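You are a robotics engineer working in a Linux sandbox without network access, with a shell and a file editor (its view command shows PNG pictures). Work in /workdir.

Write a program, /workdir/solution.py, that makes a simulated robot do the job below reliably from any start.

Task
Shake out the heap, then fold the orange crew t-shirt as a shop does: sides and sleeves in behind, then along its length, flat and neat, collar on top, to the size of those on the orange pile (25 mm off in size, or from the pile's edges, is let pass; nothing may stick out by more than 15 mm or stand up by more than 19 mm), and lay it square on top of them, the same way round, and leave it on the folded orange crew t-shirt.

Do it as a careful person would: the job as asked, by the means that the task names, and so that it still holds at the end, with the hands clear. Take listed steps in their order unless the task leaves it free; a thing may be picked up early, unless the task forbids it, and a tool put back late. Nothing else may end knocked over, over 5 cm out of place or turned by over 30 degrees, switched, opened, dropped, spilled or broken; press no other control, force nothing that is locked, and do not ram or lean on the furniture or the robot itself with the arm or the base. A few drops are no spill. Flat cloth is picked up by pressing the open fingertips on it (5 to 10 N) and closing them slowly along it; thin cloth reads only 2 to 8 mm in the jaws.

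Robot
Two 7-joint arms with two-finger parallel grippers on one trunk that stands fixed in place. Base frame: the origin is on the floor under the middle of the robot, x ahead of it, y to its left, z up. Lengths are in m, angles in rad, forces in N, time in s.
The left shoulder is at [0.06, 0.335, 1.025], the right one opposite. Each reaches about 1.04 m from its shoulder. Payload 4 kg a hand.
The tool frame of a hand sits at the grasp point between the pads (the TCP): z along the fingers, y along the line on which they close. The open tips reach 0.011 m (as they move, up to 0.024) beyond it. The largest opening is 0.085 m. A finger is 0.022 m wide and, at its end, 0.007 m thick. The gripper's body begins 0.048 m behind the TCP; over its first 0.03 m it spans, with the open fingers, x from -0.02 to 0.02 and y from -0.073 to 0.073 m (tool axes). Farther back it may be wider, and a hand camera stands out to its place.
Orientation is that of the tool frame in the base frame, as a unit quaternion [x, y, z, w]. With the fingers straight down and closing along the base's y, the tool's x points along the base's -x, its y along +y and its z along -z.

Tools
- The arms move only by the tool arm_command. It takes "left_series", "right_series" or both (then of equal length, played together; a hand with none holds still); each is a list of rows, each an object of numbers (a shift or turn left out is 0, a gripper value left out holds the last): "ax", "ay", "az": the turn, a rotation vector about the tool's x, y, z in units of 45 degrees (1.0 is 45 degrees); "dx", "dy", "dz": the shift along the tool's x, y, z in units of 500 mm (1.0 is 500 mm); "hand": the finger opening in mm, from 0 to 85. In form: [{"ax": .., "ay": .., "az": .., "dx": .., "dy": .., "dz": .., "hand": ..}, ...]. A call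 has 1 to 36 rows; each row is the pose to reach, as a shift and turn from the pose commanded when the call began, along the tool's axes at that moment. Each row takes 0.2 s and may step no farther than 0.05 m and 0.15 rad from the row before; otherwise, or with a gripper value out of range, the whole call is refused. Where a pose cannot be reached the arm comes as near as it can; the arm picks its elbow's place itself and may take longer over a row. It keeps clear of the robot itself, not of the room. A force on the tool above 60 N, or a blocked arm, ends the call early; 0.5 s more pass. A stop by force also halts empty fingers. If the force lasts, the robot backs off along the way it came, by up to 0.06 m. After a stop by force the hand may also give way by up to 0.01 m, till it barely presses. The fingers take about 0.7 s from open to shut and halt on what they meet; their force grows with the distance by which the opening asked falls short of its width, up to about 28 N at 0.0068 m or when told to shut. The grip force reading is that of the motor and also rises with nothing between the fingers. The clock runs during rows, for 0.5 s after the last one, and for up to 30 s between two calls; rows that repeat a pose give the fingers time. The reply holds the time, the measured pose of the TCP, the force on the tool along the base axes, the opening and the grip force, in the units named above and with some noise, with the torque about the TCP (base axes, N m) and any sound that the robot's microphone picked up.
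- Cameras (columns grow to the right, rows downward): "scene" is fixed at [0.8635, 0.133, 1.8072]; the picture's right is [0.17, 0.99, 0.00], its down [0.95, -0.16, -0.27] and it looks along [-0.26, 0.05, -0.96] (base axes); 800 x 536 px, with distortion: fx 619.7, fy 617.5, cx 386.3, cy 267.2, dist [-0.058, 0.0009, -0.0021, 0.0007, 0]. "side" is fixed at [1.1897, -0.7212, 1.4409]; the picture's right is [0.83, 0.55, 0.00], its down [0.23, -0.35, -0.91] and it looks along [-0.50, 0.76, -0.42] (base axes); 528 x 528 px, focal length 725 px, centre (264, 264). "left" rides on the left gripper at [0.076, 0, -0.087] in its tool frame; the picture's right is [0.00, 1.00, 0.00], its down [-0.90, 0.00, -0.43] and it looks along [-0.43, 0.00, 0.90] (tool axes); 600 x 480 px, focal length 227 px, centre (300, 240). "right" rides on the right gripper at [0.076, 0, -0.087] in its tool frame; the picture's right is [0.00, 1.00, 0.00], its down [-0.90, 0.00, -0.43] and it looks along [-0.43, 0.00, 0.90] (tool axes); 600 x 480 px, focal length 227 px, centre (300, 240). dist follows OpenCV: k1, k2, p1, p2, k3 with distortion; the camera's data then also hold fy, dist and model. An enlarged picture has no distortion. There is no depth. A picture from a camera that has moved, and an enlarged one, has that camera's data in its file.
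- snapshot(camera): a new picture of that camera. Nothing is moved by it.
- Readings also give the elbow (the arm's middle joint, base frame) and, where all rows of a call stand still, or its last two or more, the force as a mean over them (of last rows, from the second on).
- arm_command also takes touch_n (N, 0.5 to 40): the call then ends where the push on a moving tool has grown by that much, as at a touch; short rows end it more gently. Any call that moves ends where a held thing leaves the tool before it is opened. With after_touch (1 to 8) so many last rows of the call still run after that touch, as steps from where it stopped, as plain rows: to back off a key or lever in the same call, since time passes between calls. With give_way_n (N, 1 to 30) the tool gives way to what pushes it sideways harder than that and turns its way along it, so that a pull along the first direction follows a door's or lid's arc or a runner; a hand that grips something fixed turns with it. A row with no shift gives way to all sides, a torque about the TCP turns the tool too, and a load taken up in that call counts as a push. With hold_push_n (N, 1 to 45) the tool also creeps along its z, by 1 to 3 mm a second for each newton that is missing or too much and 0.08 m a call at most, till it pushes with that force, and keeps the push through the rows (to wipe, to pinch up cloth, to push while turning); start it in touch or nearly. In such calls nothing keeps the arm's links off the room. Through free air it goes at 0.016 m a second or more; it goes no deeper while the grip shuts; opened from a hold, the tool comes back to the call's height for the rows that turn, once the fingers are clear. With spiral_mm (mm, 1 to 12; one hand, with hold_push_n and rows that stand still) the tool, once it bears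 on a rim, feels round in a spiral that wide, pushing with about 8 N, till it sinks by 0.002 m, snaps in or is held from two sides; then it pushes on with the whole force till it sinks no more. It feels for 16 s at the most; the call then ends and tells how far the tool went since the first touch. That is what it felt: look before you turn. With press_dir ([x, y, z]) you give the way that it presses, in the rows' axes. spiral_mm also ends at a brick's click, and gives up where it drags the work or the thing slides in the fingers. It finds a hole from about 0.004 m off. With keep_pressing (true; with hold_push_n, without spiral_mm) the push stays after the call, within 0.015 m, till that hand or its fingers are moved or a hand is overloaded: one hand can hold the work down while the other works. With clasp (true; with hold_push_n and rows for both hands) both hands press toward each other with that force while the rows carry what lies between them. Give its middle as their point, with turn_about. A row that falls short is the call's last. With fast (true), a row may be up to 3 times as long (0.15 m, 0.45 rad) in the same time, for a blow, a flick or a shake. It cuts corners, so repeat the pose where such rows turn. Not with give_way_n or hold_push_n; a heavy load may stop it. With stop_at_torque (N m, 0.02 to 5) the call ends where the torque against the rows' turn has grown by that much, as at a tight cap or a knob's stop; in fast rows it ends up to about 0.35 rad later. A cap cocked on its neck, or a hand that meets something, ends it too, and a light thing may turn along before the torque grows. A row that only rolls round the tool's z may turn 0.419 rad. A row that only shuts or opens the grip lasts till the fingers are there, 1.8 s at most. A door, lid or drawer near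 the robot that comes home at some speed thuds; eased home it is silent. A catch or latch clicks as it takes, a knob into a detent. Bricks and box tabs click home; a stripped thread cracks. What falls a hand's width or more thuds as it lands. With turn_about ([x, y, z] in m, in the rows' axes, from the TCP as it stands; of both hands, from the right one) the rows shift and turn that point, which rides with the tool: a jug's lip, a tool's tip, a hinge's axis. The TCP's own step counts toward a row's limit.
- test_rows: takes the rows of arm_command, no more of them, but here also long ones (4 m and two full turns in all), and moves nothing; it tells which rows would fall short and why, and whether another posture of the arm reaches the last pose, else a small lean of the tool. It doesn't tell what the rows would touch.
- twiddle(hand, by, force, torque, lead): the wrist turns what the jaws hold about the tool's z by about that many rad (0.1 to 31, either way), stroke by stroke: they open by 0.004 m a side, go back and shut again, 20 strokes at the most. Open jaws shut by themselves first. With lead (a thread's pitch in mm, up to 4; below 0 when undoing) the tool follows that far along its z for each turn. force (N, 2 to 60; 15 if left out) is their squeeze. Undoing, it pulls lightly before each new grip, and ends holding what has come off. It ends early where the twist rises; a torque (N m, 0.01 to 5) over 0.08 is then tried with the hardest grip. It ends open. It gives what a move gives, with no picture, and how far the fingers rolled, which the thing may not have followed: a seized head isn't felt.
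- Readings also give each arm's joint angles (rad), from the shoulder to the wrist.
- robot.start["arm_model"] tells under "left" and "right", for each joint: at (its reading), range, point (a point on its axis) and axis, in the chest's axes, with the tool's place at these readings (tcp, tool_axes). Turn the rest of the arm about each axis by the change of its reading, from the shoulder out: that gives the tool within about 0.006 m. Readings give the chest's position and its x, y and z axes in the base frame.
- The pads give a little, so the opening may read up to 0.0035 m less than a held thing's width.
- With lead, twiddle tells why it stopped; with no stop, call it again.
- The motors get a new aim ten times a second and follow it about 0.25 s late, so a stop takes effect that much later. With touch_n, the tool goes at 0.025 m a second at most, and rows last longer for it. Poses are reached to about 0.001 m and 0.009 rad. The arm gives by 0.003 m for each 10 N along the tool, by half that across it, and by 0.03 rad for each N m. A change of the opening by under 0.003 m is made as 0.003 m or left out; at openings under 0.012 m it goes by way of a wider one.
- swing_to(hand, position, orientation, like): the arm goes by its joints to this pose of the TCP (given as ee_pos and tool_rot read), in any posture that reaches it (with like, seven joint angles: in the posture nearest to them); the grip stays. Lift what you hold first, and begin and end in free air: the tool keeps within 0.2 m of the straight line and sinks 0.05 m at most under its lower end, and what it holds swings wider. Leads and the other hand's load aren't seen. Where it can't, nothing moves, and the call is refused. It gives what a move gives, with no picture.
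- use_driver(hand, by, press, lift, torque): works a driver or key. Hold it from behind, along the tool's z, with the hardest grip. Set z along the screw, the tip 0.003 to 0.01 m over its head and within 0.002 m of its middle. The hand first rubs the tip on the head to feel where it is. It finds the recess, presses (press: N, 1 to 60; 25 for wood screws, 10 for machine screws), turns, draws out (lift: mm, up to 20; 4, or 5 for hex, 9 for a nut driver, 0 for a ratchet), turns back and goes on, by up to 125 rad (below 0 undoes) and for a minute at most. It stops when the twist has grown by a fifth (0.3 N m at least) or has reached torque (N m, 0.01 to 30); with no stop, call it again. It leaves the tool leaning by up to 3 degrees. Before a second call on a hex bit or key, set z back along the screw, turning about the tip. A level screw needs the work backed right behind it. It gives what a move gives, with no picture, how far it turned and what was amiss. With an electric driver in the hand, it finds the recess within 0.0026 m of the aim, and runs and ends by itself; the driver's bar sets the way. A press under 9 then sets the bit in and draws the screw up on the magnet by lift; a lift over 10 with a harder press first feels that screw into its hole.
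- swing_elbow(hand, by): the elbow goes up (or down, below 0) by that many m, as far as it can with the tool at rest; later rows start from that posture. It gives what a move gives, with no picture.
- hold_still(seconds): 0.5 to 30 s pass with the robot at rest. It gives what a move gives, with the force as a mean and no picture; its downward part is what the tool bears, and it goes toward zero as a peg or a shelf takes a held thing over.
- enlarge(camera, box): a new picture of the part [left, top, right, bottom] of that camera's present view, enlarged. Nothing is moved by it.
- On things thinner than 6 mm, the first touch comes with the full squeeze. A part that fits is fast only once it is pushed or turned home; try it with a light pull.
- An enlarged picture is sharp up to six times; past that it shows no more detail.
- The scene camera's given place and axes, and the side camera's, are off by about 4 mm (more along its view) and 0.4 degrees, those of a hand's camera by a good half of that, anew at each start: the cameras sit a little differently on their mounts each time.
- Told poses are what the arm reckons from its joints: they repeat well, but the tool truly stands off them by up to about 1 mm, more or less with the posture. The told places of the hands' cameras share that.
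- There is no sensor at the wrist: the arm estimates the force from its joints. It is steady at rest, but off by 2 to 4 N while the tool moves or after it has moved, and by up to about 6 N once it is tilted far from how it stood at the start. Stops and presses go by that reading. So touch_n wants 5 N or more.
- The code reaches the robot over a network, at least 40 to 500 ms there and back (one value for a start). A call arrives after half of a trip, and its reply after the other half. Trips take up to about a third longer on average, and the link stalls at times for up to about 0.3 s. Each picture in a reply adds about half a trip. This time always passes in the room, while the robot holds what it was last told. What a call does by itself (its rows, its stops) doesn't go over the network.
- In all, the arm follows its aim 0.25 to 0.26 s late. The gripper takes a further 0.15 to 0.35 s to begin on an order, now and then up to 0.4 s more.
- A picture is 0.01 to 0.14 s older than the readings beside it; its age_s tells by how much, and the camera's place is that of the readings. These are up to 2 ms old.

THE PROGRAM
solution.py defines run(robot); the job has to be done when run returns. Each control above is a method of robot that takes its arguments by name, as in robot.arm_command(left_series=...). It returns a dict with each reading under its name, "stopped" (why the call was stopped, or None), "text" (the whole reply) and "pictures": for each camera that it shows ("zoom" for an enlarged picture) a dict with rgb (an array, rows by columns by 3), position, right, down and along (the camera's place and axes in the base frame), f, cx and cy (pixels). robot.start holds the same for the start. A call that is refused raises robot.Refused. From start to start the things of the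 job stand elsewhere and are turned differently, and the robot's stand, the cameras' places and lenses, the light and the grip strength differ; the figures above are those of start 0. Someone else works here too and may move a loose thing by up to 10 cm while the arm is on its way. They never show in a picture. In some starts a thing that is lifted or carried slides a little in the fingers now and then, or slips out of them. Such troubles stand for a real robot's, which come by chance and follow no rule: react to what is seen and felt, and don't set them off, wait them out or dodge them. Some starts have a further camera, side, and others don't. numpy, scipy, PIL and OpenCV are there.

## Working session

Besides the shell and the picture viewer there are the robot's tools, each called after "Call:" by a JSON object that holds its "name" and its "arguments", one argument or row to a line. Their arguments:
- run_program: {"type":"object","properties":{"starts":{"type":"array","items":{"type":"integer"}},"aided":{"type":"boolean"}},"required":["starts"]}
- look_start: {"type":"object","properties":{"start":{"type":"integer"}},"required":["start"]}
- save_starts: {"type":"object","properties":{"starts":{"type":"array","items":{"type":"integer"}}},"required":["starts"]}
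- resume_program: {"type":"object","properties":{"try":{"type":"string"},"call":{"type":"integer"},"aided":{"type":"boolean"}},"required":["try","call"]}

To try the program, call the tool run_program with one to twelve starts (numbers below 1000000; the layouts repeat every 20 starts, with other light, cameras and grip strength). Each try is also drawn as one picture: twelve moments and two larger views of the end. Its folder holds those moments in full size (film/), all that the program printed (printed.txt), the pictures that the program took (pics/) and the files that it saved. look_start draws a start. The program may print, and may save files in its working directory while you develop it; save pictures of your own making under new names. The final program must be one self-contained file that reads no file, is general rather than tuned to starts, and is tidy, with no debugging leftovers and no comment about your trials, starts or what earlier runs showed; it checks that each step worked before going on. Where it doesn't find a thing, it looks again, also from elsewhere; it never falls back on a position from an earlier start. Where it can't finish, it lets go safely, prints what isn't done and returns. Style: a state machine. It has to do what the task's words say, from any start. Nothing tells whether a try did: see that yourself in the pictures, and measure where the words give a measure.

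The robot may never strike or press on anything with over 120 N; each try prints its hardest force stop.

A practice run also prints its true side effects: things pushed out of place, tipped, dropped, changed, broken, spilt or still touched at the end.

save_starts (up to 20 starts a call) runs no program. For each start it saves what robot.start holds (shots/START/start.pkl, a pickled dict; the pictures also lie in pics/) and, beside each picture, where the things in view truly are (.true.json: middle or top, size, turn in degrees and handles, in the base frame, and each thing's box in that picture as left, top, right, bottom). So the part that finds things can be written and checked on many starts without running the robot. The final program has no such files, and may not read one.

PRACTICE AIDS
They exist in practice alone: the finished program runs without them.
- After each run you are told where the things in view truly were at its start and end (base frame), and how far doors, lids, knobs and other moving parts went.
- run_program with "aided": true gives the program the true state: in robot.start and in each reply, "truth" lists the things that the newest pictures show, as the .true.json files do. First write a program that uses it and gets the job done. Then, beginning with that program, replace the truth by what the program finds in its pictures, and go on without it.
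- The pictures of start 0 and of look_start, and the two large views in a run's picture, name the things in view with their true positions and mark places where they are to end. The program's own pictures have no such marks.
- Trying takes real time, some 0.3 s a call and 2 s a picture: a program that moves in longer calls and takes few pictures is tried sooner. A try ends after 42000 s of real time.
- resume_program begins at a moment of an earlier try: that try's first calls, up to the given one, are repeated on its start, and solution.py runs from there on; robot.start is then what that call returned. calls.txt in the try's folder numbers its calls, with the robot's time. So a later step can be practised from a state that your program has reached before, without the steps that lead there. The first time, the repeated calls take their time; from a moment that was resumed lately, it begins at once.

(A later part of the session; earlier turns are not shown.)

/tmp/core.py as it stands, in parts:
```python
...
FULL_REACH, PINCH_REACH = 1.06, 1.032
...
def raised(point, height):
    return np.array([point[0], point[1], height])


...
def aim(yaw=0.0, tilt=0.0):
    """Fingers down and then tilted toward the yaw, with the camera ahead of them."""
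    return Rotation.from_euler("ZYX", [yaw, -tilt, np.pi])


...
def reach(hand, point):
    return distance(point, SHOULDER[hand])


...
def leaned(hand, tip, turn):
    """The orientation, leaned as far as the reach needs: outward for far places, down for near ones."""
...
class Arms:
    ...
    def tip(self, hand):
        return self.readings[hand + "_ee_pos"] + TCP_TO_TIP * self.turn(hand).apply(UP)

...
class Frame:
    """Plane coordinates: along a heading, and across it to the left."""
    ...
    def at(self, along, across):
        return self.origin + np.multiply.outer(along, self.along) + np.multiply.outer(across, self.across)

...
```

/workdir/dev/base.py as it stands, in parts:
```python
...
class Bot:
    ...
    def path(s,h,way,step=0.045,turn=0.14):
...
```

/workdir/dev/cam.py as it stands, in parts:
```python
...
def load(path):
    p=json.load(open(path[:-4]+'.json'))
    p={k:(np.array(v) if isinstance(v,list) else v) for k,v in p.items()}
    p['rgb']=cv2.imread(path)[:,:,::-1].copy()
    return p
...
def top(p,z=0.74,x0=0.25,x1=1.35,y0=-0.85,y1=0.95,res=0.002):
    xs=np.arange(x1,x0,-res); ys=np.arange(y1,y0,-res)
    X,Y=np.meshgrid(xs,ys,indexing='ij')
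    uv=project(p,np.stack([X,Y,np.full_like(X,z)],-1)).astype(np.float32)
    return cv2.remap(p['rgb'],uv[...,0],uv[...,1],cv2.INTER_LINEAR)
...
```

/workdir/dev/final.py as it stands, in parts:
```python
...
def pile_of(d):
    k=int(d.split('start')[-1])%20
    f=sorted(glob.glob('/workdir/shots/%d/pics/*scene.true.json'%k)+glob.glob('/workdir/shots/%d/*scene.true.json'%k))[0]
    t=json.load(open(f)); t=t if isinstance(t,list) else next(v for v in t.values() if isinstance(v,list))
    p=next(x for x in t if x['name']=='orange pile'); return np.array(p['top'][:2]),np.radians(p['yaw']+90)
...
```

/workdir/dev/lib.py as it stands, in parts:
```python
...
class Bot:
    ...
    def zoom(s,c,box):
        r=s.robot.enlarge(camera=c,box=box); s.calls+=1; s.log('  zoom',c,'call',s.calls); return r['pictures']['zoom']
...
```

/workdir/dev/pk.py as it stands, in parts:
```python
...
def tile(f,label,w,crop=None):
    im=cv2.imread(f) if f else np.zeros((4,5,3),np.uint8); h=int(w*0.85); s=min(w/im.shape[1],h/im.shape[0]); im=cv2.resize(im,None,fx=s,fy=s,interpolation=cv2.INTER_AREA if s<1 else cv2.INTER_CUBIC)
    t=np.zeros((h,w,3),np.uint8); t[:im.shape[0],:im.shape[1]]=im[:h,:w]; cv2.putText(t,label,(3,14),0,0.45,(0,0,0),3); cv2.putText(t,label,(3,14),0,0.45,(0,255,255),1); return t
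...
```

View /workdir/view/b.png

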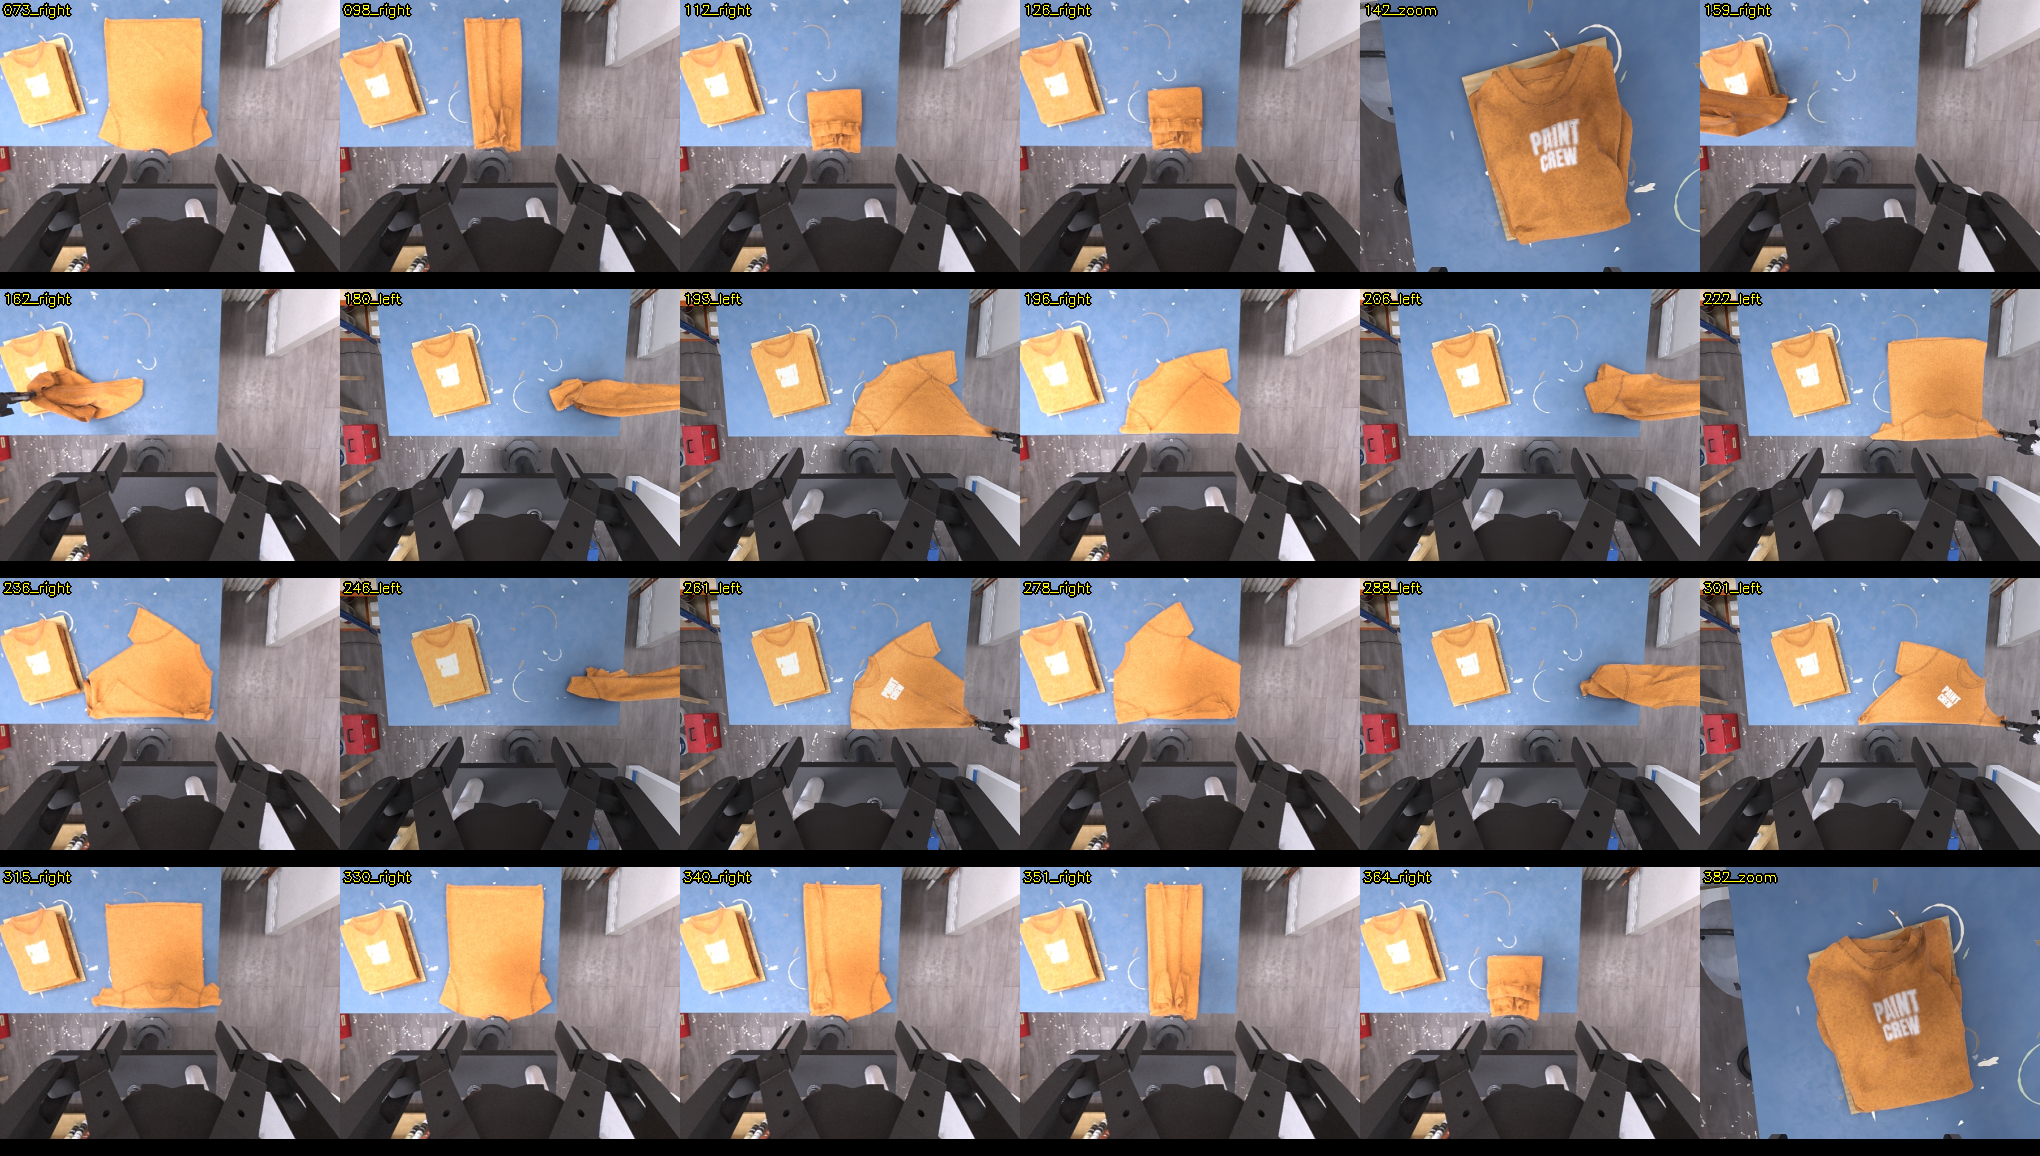

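```bash
cd /workdir; diff <(sed -n '/def lay_on_pile/,/def faults/p' dev/old/src_b13/5_job.py) <(sed -n '/def lay_on_pile/,/def faults/p' dev/old/src_b14/5_job.py); cat dev/land.py; python3 dev/land.py 'runs/013_start4000,runs/013_start4111,runs/013_start4157' | cut -c1-200; sed -n '100,118p' runs/015_start6000/calls.txt | tr '\n' ';'; echo; tail -22 runs/015_start6000/calls.txt | tr '\n' ';'; echo; tail -20 runs/015_start6196/calls.txt | tr '\n' ';'
cat > dev/stations.py <<'E'
import sys,numpy as np
sys.path.insert(0,'/workdir/dev'); sys.path.insert(0,'/tmp')
from core import *; from final import pile_of
for k in range(20):
    c,h=pile_of('start%d'%k); fr=Frame(c,h); fr=Frame(fr.at(-0.183,0),h); L=0.375; out=[]
    for along,height,tilt in ((0.14,L+.04,.7),(L-.07,L+.015,1.35),(L-.062,L-.035,1.35),(.193,.15,.8),(.024,.018,0)):
        a=along; tip=lambda: raised(fr.at(a,-0.103),0.785+height)
        while reach('right',tip())>FULL_REACH-.003: a-=.002
        turn=Rotation.from_rotvec(raised(-tilt*fr.across,0))*aim(h-np.pi/2,0); t=leaned('right',tip(),turn)
        rv=(t*turn.inv()).as_rotvec(); rv=np.degrees([rv[:2]@fr.along,rv[:2]@fr.across,rv[2]])
        out.append('%3d (%3d %3d %3d)'%((along-a)*1000,*rv))
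    print('%2d'%k,c,'%3d'%np.degrees(h),' | '.join(out))
E
python3 dev/stations.py
```

```text
22,24c22,24
<         through((length + 0.01, length + 0.015, 0, 1.35, 0.05), (length, length - 0.035, 0, 1.35, 0.05),
<                 (0.187, 0.15, 0.5, 0.8, 0.04))
<         through((0.018, 0.018, 1, 0, 0.03))
---
>         through((length - 0.07, length + 0.015, 0, 1.35, 0.05), (length - 0.062, length - 0.035, 0, 1.35, 0.05),
>                 (0.193, 0.15, 0.5, 0.8, 0.04))
>         through((0.024, 0.018, 1, 0, 0.03))
import sys,glob,re,numpy as np
SH={'l':np.array([.06,.335,1.025]),'r':np.array([.06,-.335,1.025])}
for d in [x for g in sys.argv[1].split(',') for x in sorted(glob.glob(g))]:
    L=open(d+'/log.txt').read().split('\n'); i=next((i for i,l in enumerate(L) if l.startswith('== landing')),None)
    if i is None: continue
    m=re.search(r'pile (\[.*?\]) (\S+) (\S+) (\S+) top (\S+) want (\S+)',L[i]); c=np.array(eval(m[1])); a=np.radians(float(m[2])); pl=float(m[3]); top=float(m[5]); ln=float(m[6])
    U=np.array([np.cos(a),np.sin(a)]); V=np.array([-U[1],U[0]]); o=c-U*pl/2
    def lim(al,h):
        while any(np.linalg.norm(np.r_[o+al*U+s*0.105*V,top+h]-SH[k])>1.057 for k,s in(('l',1),('r',-1))): al-=0.002
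        return al
    out=[]
    for j in range(i,len(L)):
        if L[j].startswith('#') and re.search('through|release',L[j]):
            k=next((x for x in L[j:j+6] if x.startswith('     K')),None)
            if k: K=np.array(eval(k[7:k.rindex(']')+1])); out.append('%4d/%4d'%((K[4,:2]-o)@U*1000,(K[4,2]-top)*1000))
        if 'STATE inspect' in L[j]: break
    t=next((l for l in L[i:] if 'TOP size' in l),'')
    print(d[-4:],'pl %d'%(pl*1000),'st2 %d st3 %d'%(lim(ln+.01,ln+.015)*1000,lim(ln,ln-.035)*1000),'neck',*out,t[11:80])
4000 pl 362 st2 290 st3 298 neck  160/  83  360/   9  341/   9  341/   9  [0.369, 0.295] lo [-0.194, -0.145] hi [0.175, 0.15] h [0.036, 0.039,
4111 pl 356 st2 334 st3 340 neck  172/  68  389/ -44  361/   4  361/   4  [0.377, 0.291] lo [-0.191, -0.145] hi [0.186, 0.146] h [0.025, 0.031
4157 pl 359 st2 381 st3 373 neck  164/  87  393/ -37  346/  10  345/  10  [0.384, 0.296] lo [-0.203, -0.154] hi [0.182, 0.143] h [0.028, 0.033
100 211.1 s snapshot;101 211.3 s snapshot;102 214.8 s arm_command;103 214.9 s snapshot;104 215.1 s snapshot;105 216.6 s arm_command;106 219.4 s arm_command;107 221.0 s arm_command;108 224.0 s arm_command;109 229.3 s arm_command;110 233.7 s arm_command;111 235.8 s arm_command;112 239.6 s arm_command;113 243.0 s arm_command;114 244.4 s arm_command;115 244.5 s enlarge;116 245.6 s arm_command;117 245.7 s enlarge;118 248.3 s arm_command;
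316 675.7 s swing_to;317 675.8 s snapshot;318 675.9 s snapshot;319 678.6 s arm_command;320 678.7 s enlarge;321 681.8 s arm_command;322 681.9 s snapshot;323 682.1 s snapshot;324 683.7 s arm_command;325 689.7 s arm_command;326 691.4 s arm_command;327 692.4 s arm_command;328 695.6 s arm_command;329 701.0 s arm_command;330 704.9 s arm_command;331 707.0 s arm_command;332 710.4 s arm_command;333 713.7 s arm_command;334 715.0 s arm_command;335 715.1 s enlarge;336 716.4 s arm_command;337 716.5 s enlarge;
87 188.1 s snapshot;88 188.4 s snapshot;89 191.1 s arm_command;90 191.2 s enlarge;91 194.5 s arm_command;92 194.7 s snapshot;93 195.0 s snapshot;94 196.6 s arm_command;95 199.6 s arm_command;96 200.6 s arm_command;97 203.7 s arm_command;98 209.1 s arm_command;99 213.1 s arm_command;100 215.2 s arm_command;101 218.8 s arm_command;102 222.3 s arm_command;103 224.0 s arm_command;104 224.2 s enlarge;105 225.4 s arm_command;106 225.5 s enlarge; 0 [0.72  0.431]  14   0 ( 12 -24  10) |  20 (  4 -14  19) |  20 (  4 -12  19) |   0 (  6  -9   6) |   0 ( 10 -14   0)
 1 [0.661 0.387]   0   0 ( 12 -14  10) |   0 (  2  -6  12) |   0 (  2  -4  11) |   0 (  2  -1   2) |   0 (  6  -4   0)
 2 [0.708 0.397]   9   0 ( 11 -19   9) |   0 (  5 -15  22) |   0 (  5 -12  22) |   0 (  3  -4   3) |   0 (  8  -9   0)
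 3 [0.663 0.452]   3   0 ( 17 -19  14) |   0 (  5 -13  26) |   0 (  5 -10  25) |   0 (  7  -6   8) |   0 ( 13  -9   0)
 4 [0.713 0.45 ]   4   0 ( 18 -23  15) |   0 (  6 -15  29) |   0 (  6 -13  28) |   0 ( 10 -10  10) |   0 ( 15 -13   0)
 5 [0.717 0.396]   5   0 ( 13 -19  11) |   0 (  5 -14  24) |   0 (  5 -12  24) |   0 (  5  -5   5) |   0 (  9  -9   0)
 6 [0.65  0.444]   6   0 ( 14 -18  12) |   0 (  4 -11  21) |   0 (  4  -9  20) |   0 (  5  -5   5) |   0 ( 10  -8   0)
 7 [0.708 0.422]   7   0 ( 14 -21  12) |   0 (  5 -15  25) |   0 (  5 -12  25) |   0 (  6  -7   6) |   0 ( 11 -11   0)
 8 [0.673 0.426]  14   0 ( 10 -19   8) |   0 (  4 -14  20) |   0 (  4 -12  19) |   0 (  3  -4   3) |   0 (  7  -9   0)
 9 [0.708 0.452] -17   0 ( 31 -18  26) |   0 (  8 -11  36) |   0 (  7  -9  34) |   0 ( 18  -6  19) |   0 ( 25  -7   0)
10 [0.639 0.456]   0   0 ( 18 -18  15) |   0 (  5 -10  23) |   0 (  4  -8  22) |   0 (  7  -5   8) |   0 ( 13  -7   0)
11 [0.658 0.425]  14   0 (  9 -17   8) |   0 (  4 -14  19) |   0 (  4 -12  19) |   0 (  2  -3   2) |   0 (  6  -8   0)
12 [0.711 0.407]  -6   0 ( 19 -18  16) |   0 (  5 -10  25) |   0 (  5  -8  24) |   0 (  9  -6   9) |   0 ( 14  -8   0)
13 [0.696 0.407]  11   0 ( 11 -19   9) |   0 (  4 -15  21) |   0 (  4 -12  21) |   0 (  3  -4   3) |   0 (  7  -9   0)
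14 [0.715 0.419] -12   0 ( 24 -18  20) |   0 (  6 -10  29) |   0 (  6  -8  28) |   0 ( 12  -6  13) |   0 ( 18  -7   0)
15 [0.671 0.441] -21   0 ( 31 -14  26) |   0 (  6  -8  30) |   0 (  6  -6  29) |   0 ( 16  -4  17) |   0 ( 22  -3   0)
16 [0.707 0.412]  12   0 ( 11 -20   9) |   0 (  4 -15  20) |   0 (  4 -12  20) |   0 (  4  -6   4) |   0 (  8 -11   0)
17 [0.648 0.423]   7   0 ( 12 -16  10) |   0 (  3  -9  16) |   0 (  3  -7  15) |   0 (  3  -3   3) |   0 (  7  -6   0)
18 [0.637 0.4  ]  12   0 (  8 -13   7) |   0 (  2  -6   9) |   0 (  1  -4   8) |   0 (  0   0   0) |   0 (  3  -3   0)
19 [0.642 0.444]   1   0 ( 16 -17  14) |   0 (  4  -9  20) |   0 (  4  -7  19) |   0 (  6  -4   6) |   0 ( 11  -7   0)
```

```bash
cd /workdir; python3 - <<'E'
import glob,cv2,numpy as np,sys
sys.path.insert(0,'/workdir/dev'); from pk import tile
from cam import *
d='/workdir/runs/015_start6000/pics/'
z4=sorted(glob.glob('/workdir/runs/013_start4000/pics/*zoom.png'))[-1]
ims=[tile(f,f[-12:],640) for f in (d+'144_zoom.png',d+'384_zoom.png',z4)]
row=[cv2.resize(top(load(d+n+'.png'),0.76,0.33,0.78,-0.37,0.16,0.001)[...,::-1].copy(),(640,544)) for n in ('112_right','126_right','364_right')]
cv2.imwrite('view/b.png',np.vstack([np.hstack(ims),np.hstack(row)]))
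E
```

```text
(no output)
```

View /workdir/view/b.png

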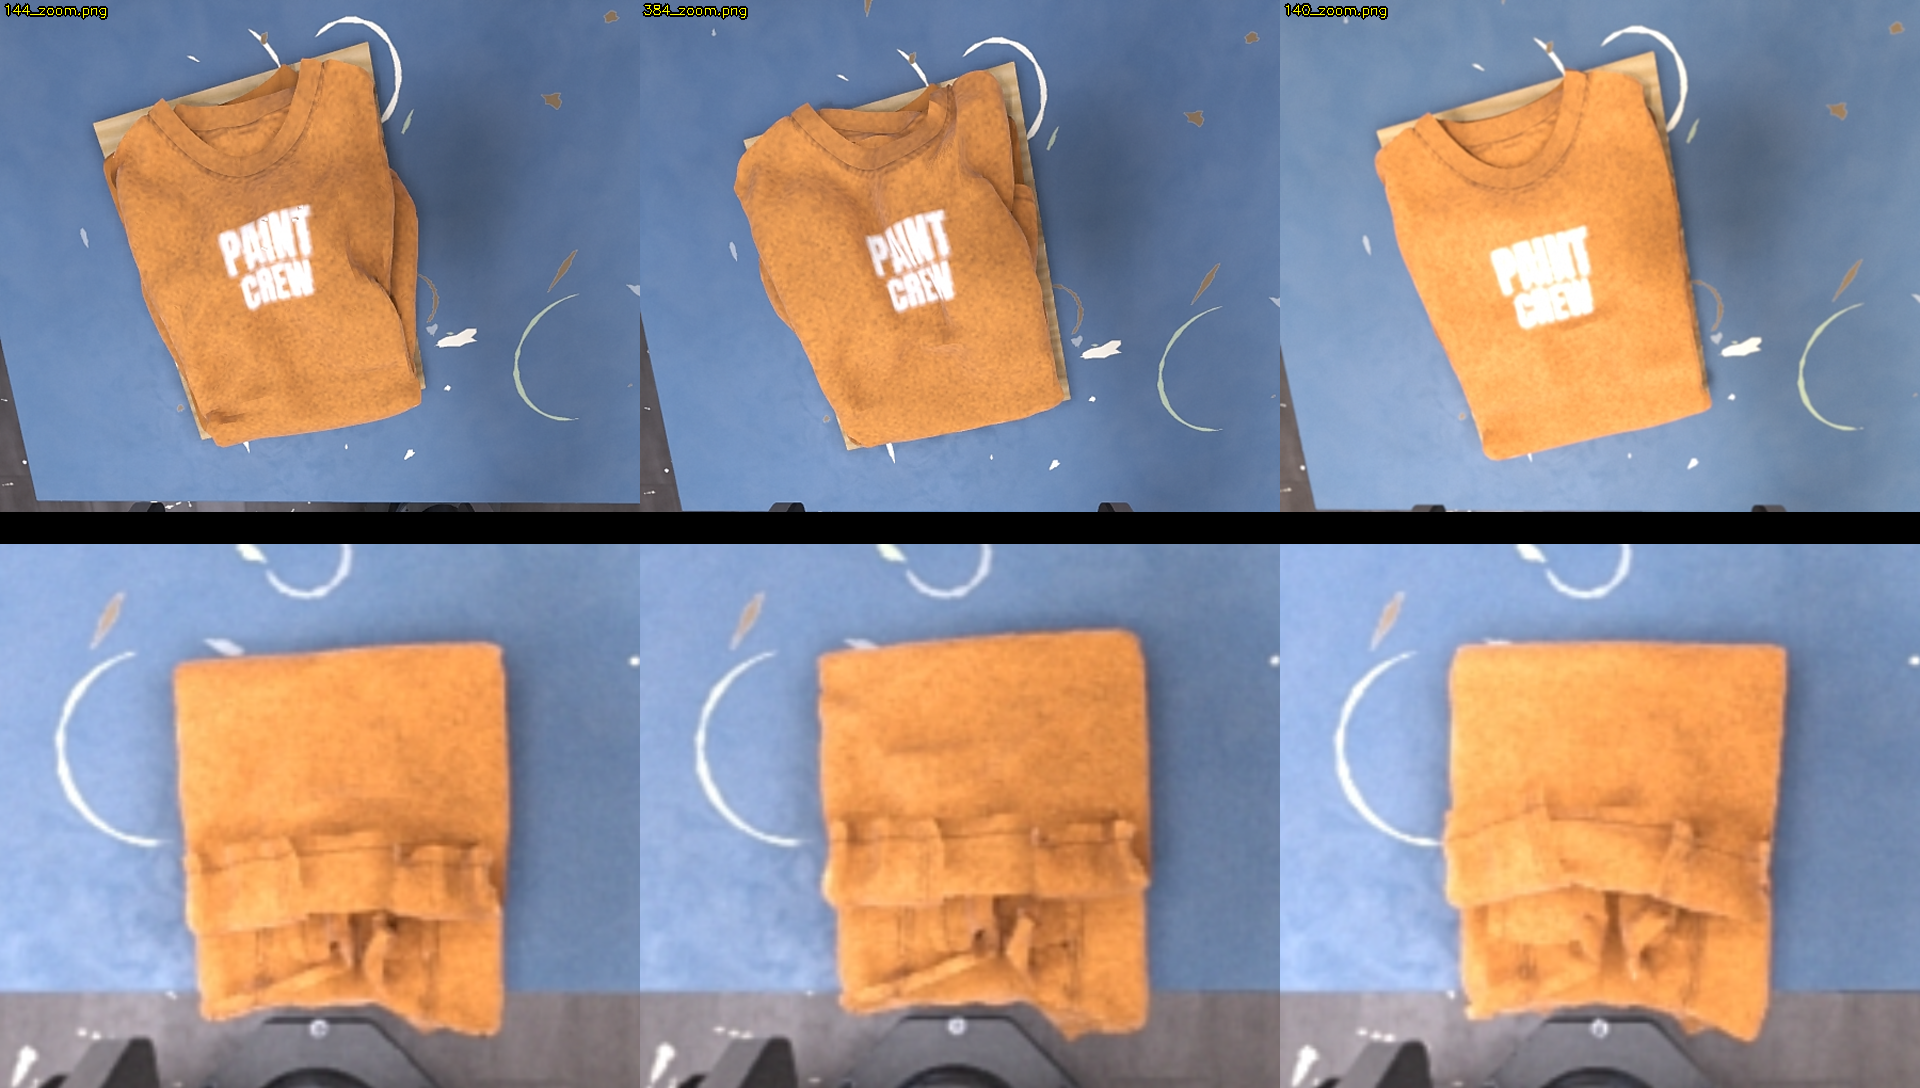

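```bash
cd /workdir && cmp solution.py dev/old/solution_b15.py && echo same && wc -l solution.py && python3 -m py_compile solution.py && echo compiles && grep -nE "truth|open\(|pickle|imwrite|np\.save|np\.load|\.json|os\.|start [0-9]|trial|debug|TODO" solution.py; ls runs | tail -30
```

```text
same
1309 solution.py
compiles
013_start4134
013_start4157
013_start4172
013_start4198
013_start4219
013_start4222
014_start5001
014_start5023
014_start5045
014_start5067
014_start5089
014_start5110
014_start5132
014_start5153
014_start5176
014_start5198
014_start5219
014_start5235
015_start6000
015_start6022
015_start6044
015_start6066
015_start6088
015_start6111
015_start6134
015_start6157
015_start6178
015_start6196
015_start6207
015_start6235
```

```bash
cd /workdir && sed -n 1,140p solution.py
```

```text
"""Shake out a heaped T-shirt, fold it as a shop does and lay it on the pile.

Cloth that hangs from one corner has the opposite corner lowest. That leads from
the heap to a hold on both sleeves, and from there to the hem. Laid out by its
hem, back up, the shirt has its sides and then its hem end folded over. Lifted by
that fold, it turns collar side up as it is laid on the pile. The hand cameras
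check every step.

Lengths are in m, angles in rad, and places in the robot's base frame.
"""

import re
from collections import namedtuple

import cv2
import numpy as np
from scipy import ndimage
from scipy.spatial.transform import Rotation

HANDS = ("left", "right")
OTHER = {"left": "right", "right": "left"}
SIDE = {"left": 1.0, "right": -1.0}
UP = np.array([0.0, 0.0, 1.0])

# The robot. A hand's "tip" is the point between the ends of its shut fingers.
SHOULDER = {hand: np.array([0.06, 0.335 * SIDE[hand], 1.025]) for hand in HANDS}
UPPER_ARM, FOREARM, WRIST_TO_TIP, TCP_TO_TIP = 0.4208, 0.3143, 0.3335, 0.024
WRIST_BEND, FOLDED_ARM = 1.97, 0.3
FULL_REACH, PINCH_REACH = 1.06, 1.032
OPEN, EMPTY_GAP, ALL_LAYERS_GAP = 0.085, 0.0007, 0.0055

# Where the hands look from, and by how much they shift to look again.
LOOKOUT = {"left": np.array([0.49, 0.14, 1.29]), "right": np.array([0.49, -0.2, 1.29])}
OTHER_VIEWS = ((0.15, 0.1, 0.05), (0.0, -0.12, 0.12), (0.25, 0.0, -0.05))

# The shirt, spread out.
BODY_WIDTH, BODY_LENGTH, SLEEVE_SPAN, DIAGONAL = 0.46, 0.675, 0.68, 0.78
SLEEVE_FROM_HEM, ARMPIT_FROM_HEM, SLEEVE_ROOM = 0.56, 0.4, 0.325

# The folds. The allowances make up for the cloth that a crease takes and that a pinch drags.
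# The sides are folded narrower than the pile, as they ease apart while the shirt hangs.
HEM_FROM_EDGE = 0.63
NARROWER = {"hem": 0.013, "sleeve": 0.023}
SIDE_ALLOWANCE = {"hem": -0.001, "sleeve": 0.024}
LENGTH_ALLOWANCE = {"left": 0.039, "right": 0.026}
USUAL_PINCH, BEND_PER_THICKNESS = 0.003, 10
CARRY_INSET, CARRY_BITE = 0.04, 0.015

# What the task lets pass, and when the robot stops trying (s).
TOLERANCES = {"off in size": 0.025, "off the pile's edges": 0.025, "sticking out": 0.015, "standing up": 0.019}
MOST_TROUBLES, LAST_TAKE_OFF, LAST_PICK = 12, 520, 720


class Trouble(Exception):
    """A step did not work; the job goes on from a new look."""


class Slipped(Trouble):
    """Cloth has left a hand."""


class OutOfReach(Trouble):
    """A hand cannot pinch where it should."""


class Missing(Trouble):
    """The shirt is not to be seen on the table."""


# What a measurement raises where a picture shows nothing of the expected kind.
UNMEASURABLE = (ValueError, LookupError, cv2.error)


def unit(vector):
    vector = np.asarray(vector, float)
    return vector / (np.linalg.norm(vector) + 1e-12)


def distance(a, b):
    return float(np.linalg.norm(np.subtract(a, b)))


def raised(point, height):
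    return np.array([point[0], point[1], height])


# ---------------------------------------------------------------------------- arms

# A point on a hand's way. What is left out stays as it is; pace is the step per row.
Via = namedtuple("Via", "tip turn grip pace", defaults=(None,) * 4)


def aim(yaw=0.0, tilt=0.0):
    """Fingers down and then tilted toward the yaw, with the camera ahead of them."""
    return Rotation.from_euler("ZYX", [yaw, -tilt, np.pi])


def bearing(hand, point):
    return np.arctan2(point[1] - SHOULDER[hand][1], point[0] - SHOULDER[hand][0])


def reach(hand, point):
    return distance(point, SHOULDER[hand])


def attainable(hand, tip, fingers, arm):
    """Whether an arm stretched to no more than that length can point its fingers so."""
    wrist = tip - WRIST_TO_TIP * fingers - SHOULDER[hand]
    span = np.linalg.norm(wrist)
    if not FOLDED_ARM <= span <= arm:
        return False
    out = wrist / span
    dip = np.arccos(np.clip((span**2 + FOREARM**2 - UPPER_ARM**2) / (2 * span * FOREARM), -1, 1))
    forearm = np.cos(dip) * out - np.sin(dip) * unit(UP - out * out[2])
    return forearm @ fingers > np.cos(WRIST_BEND)


def leaned(hand, tip, turn):
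    """The orientation, leaned as far as the reach needs: outward for far places, down for near ones."""
    fingers = turn.apply(UP)
    arm = max(np.interp(tip[2], [0.82, 1.1], [0.725, 0.7]),
              min(0.7335, reach(hand, tip) - WRIST_TO_TIP + 0.006))
    if attainable(hand, tip, fingers, arm):
        return turn
    line = -UP if reach(hand, tip - WRIST_TO_TIP * fingers) < FOLDED_ARM else unit(tip - SHOULDER[hand])
    axis = unit(np.cross(fingers, line))
    across = np.cross(axis, fingers)

    def will_do(angle):
        return attainable(hand, tip, fingers * np.cos(angle) + across * np.sin(angle), arm)

    most = np.arccos(min(fingers @ line, 1.0))
    high = next((angle for angle in np.arange(0.1, most, 0.1) if will_do(angle)), most)
    low = max(high - 0.1, 0.0)
    for _ in range(7):
        middle = (low + high) / 2
        low, high = (low, middle) if will_do(middle) else (middle, high)
    return Rotation.from_rotvec(axis * high) * turn
```

```bash
cd /workdir && for d in runs/015*; do echo "=== $d ($(wc -l < $d/calls.txt) calls)"; cat $d/printed.txt | cut -c1-220; done; ls runs/015_start6088
```

```text
=== runs/015_start6000 (337 calls)
inspect: the shirt does not lie neatly (12 mm off in size, 9 mm off the pile's edges, 17 mm sticking out, 16 mm standing up)
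Done: the shirt lies folded on the pile (8 mm off in size, 17 mm off the pile's edges, 12 mm sticking out, 16 mm standing up).
=== runs/015_start6022 (107 calls)
Done: the shirt lies folded on the pile (11 mm off in size, 9 mm off the pile's edges, 2 mm sticking out, 17 mm standing up).
=== runs/015_start6044 (106 calls)
Done: the shirt lies folded on the pile (14 mm off in size, 14 mm off the pile's edges, 4 mm sticking out, 10 mm standing up).
=== runs/015_start6066 (106 calls)
Done: the shirt lies folded on the pile (5 mm off in size, 3 mm off the pile's edges, 2 mm sticking out, 7 mm standing up).
=== runs/015_start6088 (115 calls)
Done: the shirt lies folded on the pile (9 mm off in size, 13 mm off the pile's edges, 7 mm sticking out, 14 mm standing up).
=== runs/015_start6111 (106 calls)
Done: the shirt lies folded on the pile (22 mm off in size, 14 mm off the pile's edges, 3 mm sticking out, 17 mm standing up).
=== runs/015_start6134 (106 calls)
Done: the shirt lies folded on the pile (1 mm off in size, 4 mm off the pile's edges, 5 mm sticking out, 13 mm standing up).
=== runs/015_start6157 (116 calls)
Done: the shirt lies folded on the pile (5 mm off in size, 5 mm off the pile's edges, 4 mm sticking out, 13 mm standing up).
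=== runs/015_start6178 (106 calls)
Done: the shirt lies folded on the pile (6 mm off in size, 5 mm off the pile's edges, 5 mm sticking out, 10 mm standing up).
=== runs/015_start6196 (106 calls)
Done: the shirt lies folded on the pile (3 mm off in size, 5 mm off the pile's edges, 3 mm sticking out, 11 mm standing up).
=== runs/015_start6207 (106 calls)
Done: the shirt lies folded on the pile (6 mm off in size, 10 mm off the pile's edges, 6 mm sticking out, 16 mm standing up).
=== runs/015_start6235 (107 calls)
Done: the shirt lies folded on the pile (12 mm off in size, 15 mm off the pile's edges, 6 mm sticking out, 12 mm standing up).
calls.txt
film
film.png
pics
printed.txt
solution.py
```

```bash
cd /workdir && for s in 6066 6088 6157; do echo "=== $s"; cut -c1-110 runs/015_start$s/calls.txt | head -5; done; grep -nE "^def |^class |^    def " solution.py | cut -c1-120
```

```text
=== 6066
1 8.7 s swing_to
2 16.1 s swing_to
3 16.1 s snapshot
4 18.3 s arm_command
5 18.4 s snapshot
=== 6088
1 8.5 s swing_to
2 16.0 s swing_to
3 16.2 s snapshot
4 18.5 s arm_command
5 18.6 s snapshot
=== 6157
1 8.5 s swing_to
2 16.1 s swing_to
3 16.2 s snapshot
4 17.9 s arm_command
5 18.0 s snapshot
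54:class Trouble(Exception):
58:class Slipped(Trouble):
62:class OutOfReach(Trouble):
66:class Missing(Trouble):
74:def unit(vector):
79:def distance(a, b):
83:def raised(point, height):
93:def aim(yaw=0.0, tilt=0.0):
98:def bearing(hand, point):
102:def reach(hand, point):
106:def attainable(hand, tip, fingers, arm):
118:def leaned(hand, tip, turn):
129:    def will_do(angle):
141:def level_aim(hand, tip, yaw=None, tilt=0.0):
153:def fingertip_drop(turn, opening):
159:def between(start, end, share):
163:def tcp_of(pose):
167:def rows_needed(start, end, step, turn):
171:class Arms:
174:    def __init__(self, robot):
179:    def turn(self, hand):
182:    def tip(self, hand):
185:    def pose(self, hand):
188:    def spread(self):
191:    def gap(self, hand):
194:    def time(self):
197:    def picture(self, hand):
200:    def move(self, ways, pace=0.047, eased=False, **options):
216:    def _leg(starts, goals, step, eased):
238:    def _within_limits(self, paths, scale):
253:    def _rows(self, hand, poses):
265:    def play(self, paths, **options):
291:    def _check_grips(self):
297:    def swing(self, hand, tip):
304:    def contorted(self, hand):
308:    def pinch(self, openings, rows, slides=None):
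329:    def holds_all_layers(self):
335:    def release(self, ways, opening=0.045):
340:    def shake(self, times):
346:    def pull_taut(self, expected):
368:def cell_of(point):
372:def disc(radius):
377:def opened(mask, radius):
381:def grown(mask, radius):
385:def hull_mask(points):
391:def blobs(mask, least_area):
399:def fit_line(stations, values):
406:def project(picture, points):
413:def sample(picture, places, level):
419:def stereo_level(first, second, region, levels):
423:    def agreement(level):
434:def relief(first, second, places, levels):
436:    def blurred(image, width):
439:    def agreement(level):
449:def balanced(colours):
459:class View:
462:    def __init__(self, picture, level):
474:    def shadow(self, points):
480:class Frame:
483:    def __init__(self, origin, heading):
488:    def at(self, along, across):
491:    def of(self, points):
496:class Shape:
499:    def __init__(self, mask, view):
508:    def shows_print(self):
511:    def farthest(self, direction, among=None):
518:    def inside(self, corner, inset):
523:    def sides(self, frame, stations):
527:    def ends(self, frame, stations):
532:    def _crossings(keys, values, stations):
538:    def centred(self, frame, stations):
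543:    def far_end(self, frame, half_width=0.1):
553:def fit_block(shape):
567:def find_hem(shape):
571:    def match(heading):
591:def lies_flat(shape, hem):
603:def bulge(stations, edge):
608:def protruding_tips(shape, views):
616:def displacement(shape, view, point, radius):
623:    def around(image, size):
634:class Scene:
637:    def __init__(self, pictures):
656:    def _table_top(bare):
663:    def pile_level(self):
666:    def felt(self, level):
671:    def update(self, pictures):
677:    def view(self, picture):
684:    def find_pile(self, picture):
698:    def pile_centre(self):
701:    def pile_corners(self, margin):
706:    def on_pile(self, pictures):
718:    def find_shirt(self, views):
724:    def clear_of_edges(self, points, from_edge=0.02, from_pile=0.05):
729:    def lane(self):
742:def straddle(edge, outward, bite):
747:class Job:
755:    def __init__(self, robot):
766:    def run(self):
778:    def table(self, point, height=0.0):
781:    def look(self, hands=HANDS, letting_go=None, opening=0.045):
803:    def over_pile(self, aside=0.0):
810:    def view_pile_top(self):
813:    def lifted(self, hand, height=0.08):
816:    def grasp(self, plan, all_layers=False):
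851:    def can_pinch(self, hand, place):
854:    def corner_spot(self, hand, corner, inset, yaw=None):
860:    def outermost(self, hand, direction, inset):
866:    def aside(self, hand):
869:    def hold_up(self, spread, height, middle, tilt):
875:    def draw(self, stations, spread, middle):
880:    def lay_toward_robot(self, drop, far, near, spread, middle):
885:    def lay_tail(self, hand, lower):
898:    def drop_first_corner(self):
903:    def middle_for(self, spread):
907:    def put_down(self):
921:    def begin(self):
934:    def survey(self):
949:    def pick(self):
975:    def trail(self):
990:    def span(self):
1002:    def exchange(self):
1014:    def hang(self):
1030:    def take_hem(self):
1049:    def draw_flat(self):
1063:    def sleeve_tip(self, hem, side):
1069:    def side_edge(self, side, stations):
1073:    def follow_hem(self, side):
1082:    def fold_sides(self):
1096:    def fold_side(self, side, second):
1139:    def fold_length(self):
1175:    def carry(self):
1202:    def lay_on_pile(self, holds):
1230:    def measure(self):
1246:    def inspect(self):
1259:    def take_off(self):
1282:    def recover(self):
1297:    def give_up(self):
1308:def run(robot):
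```

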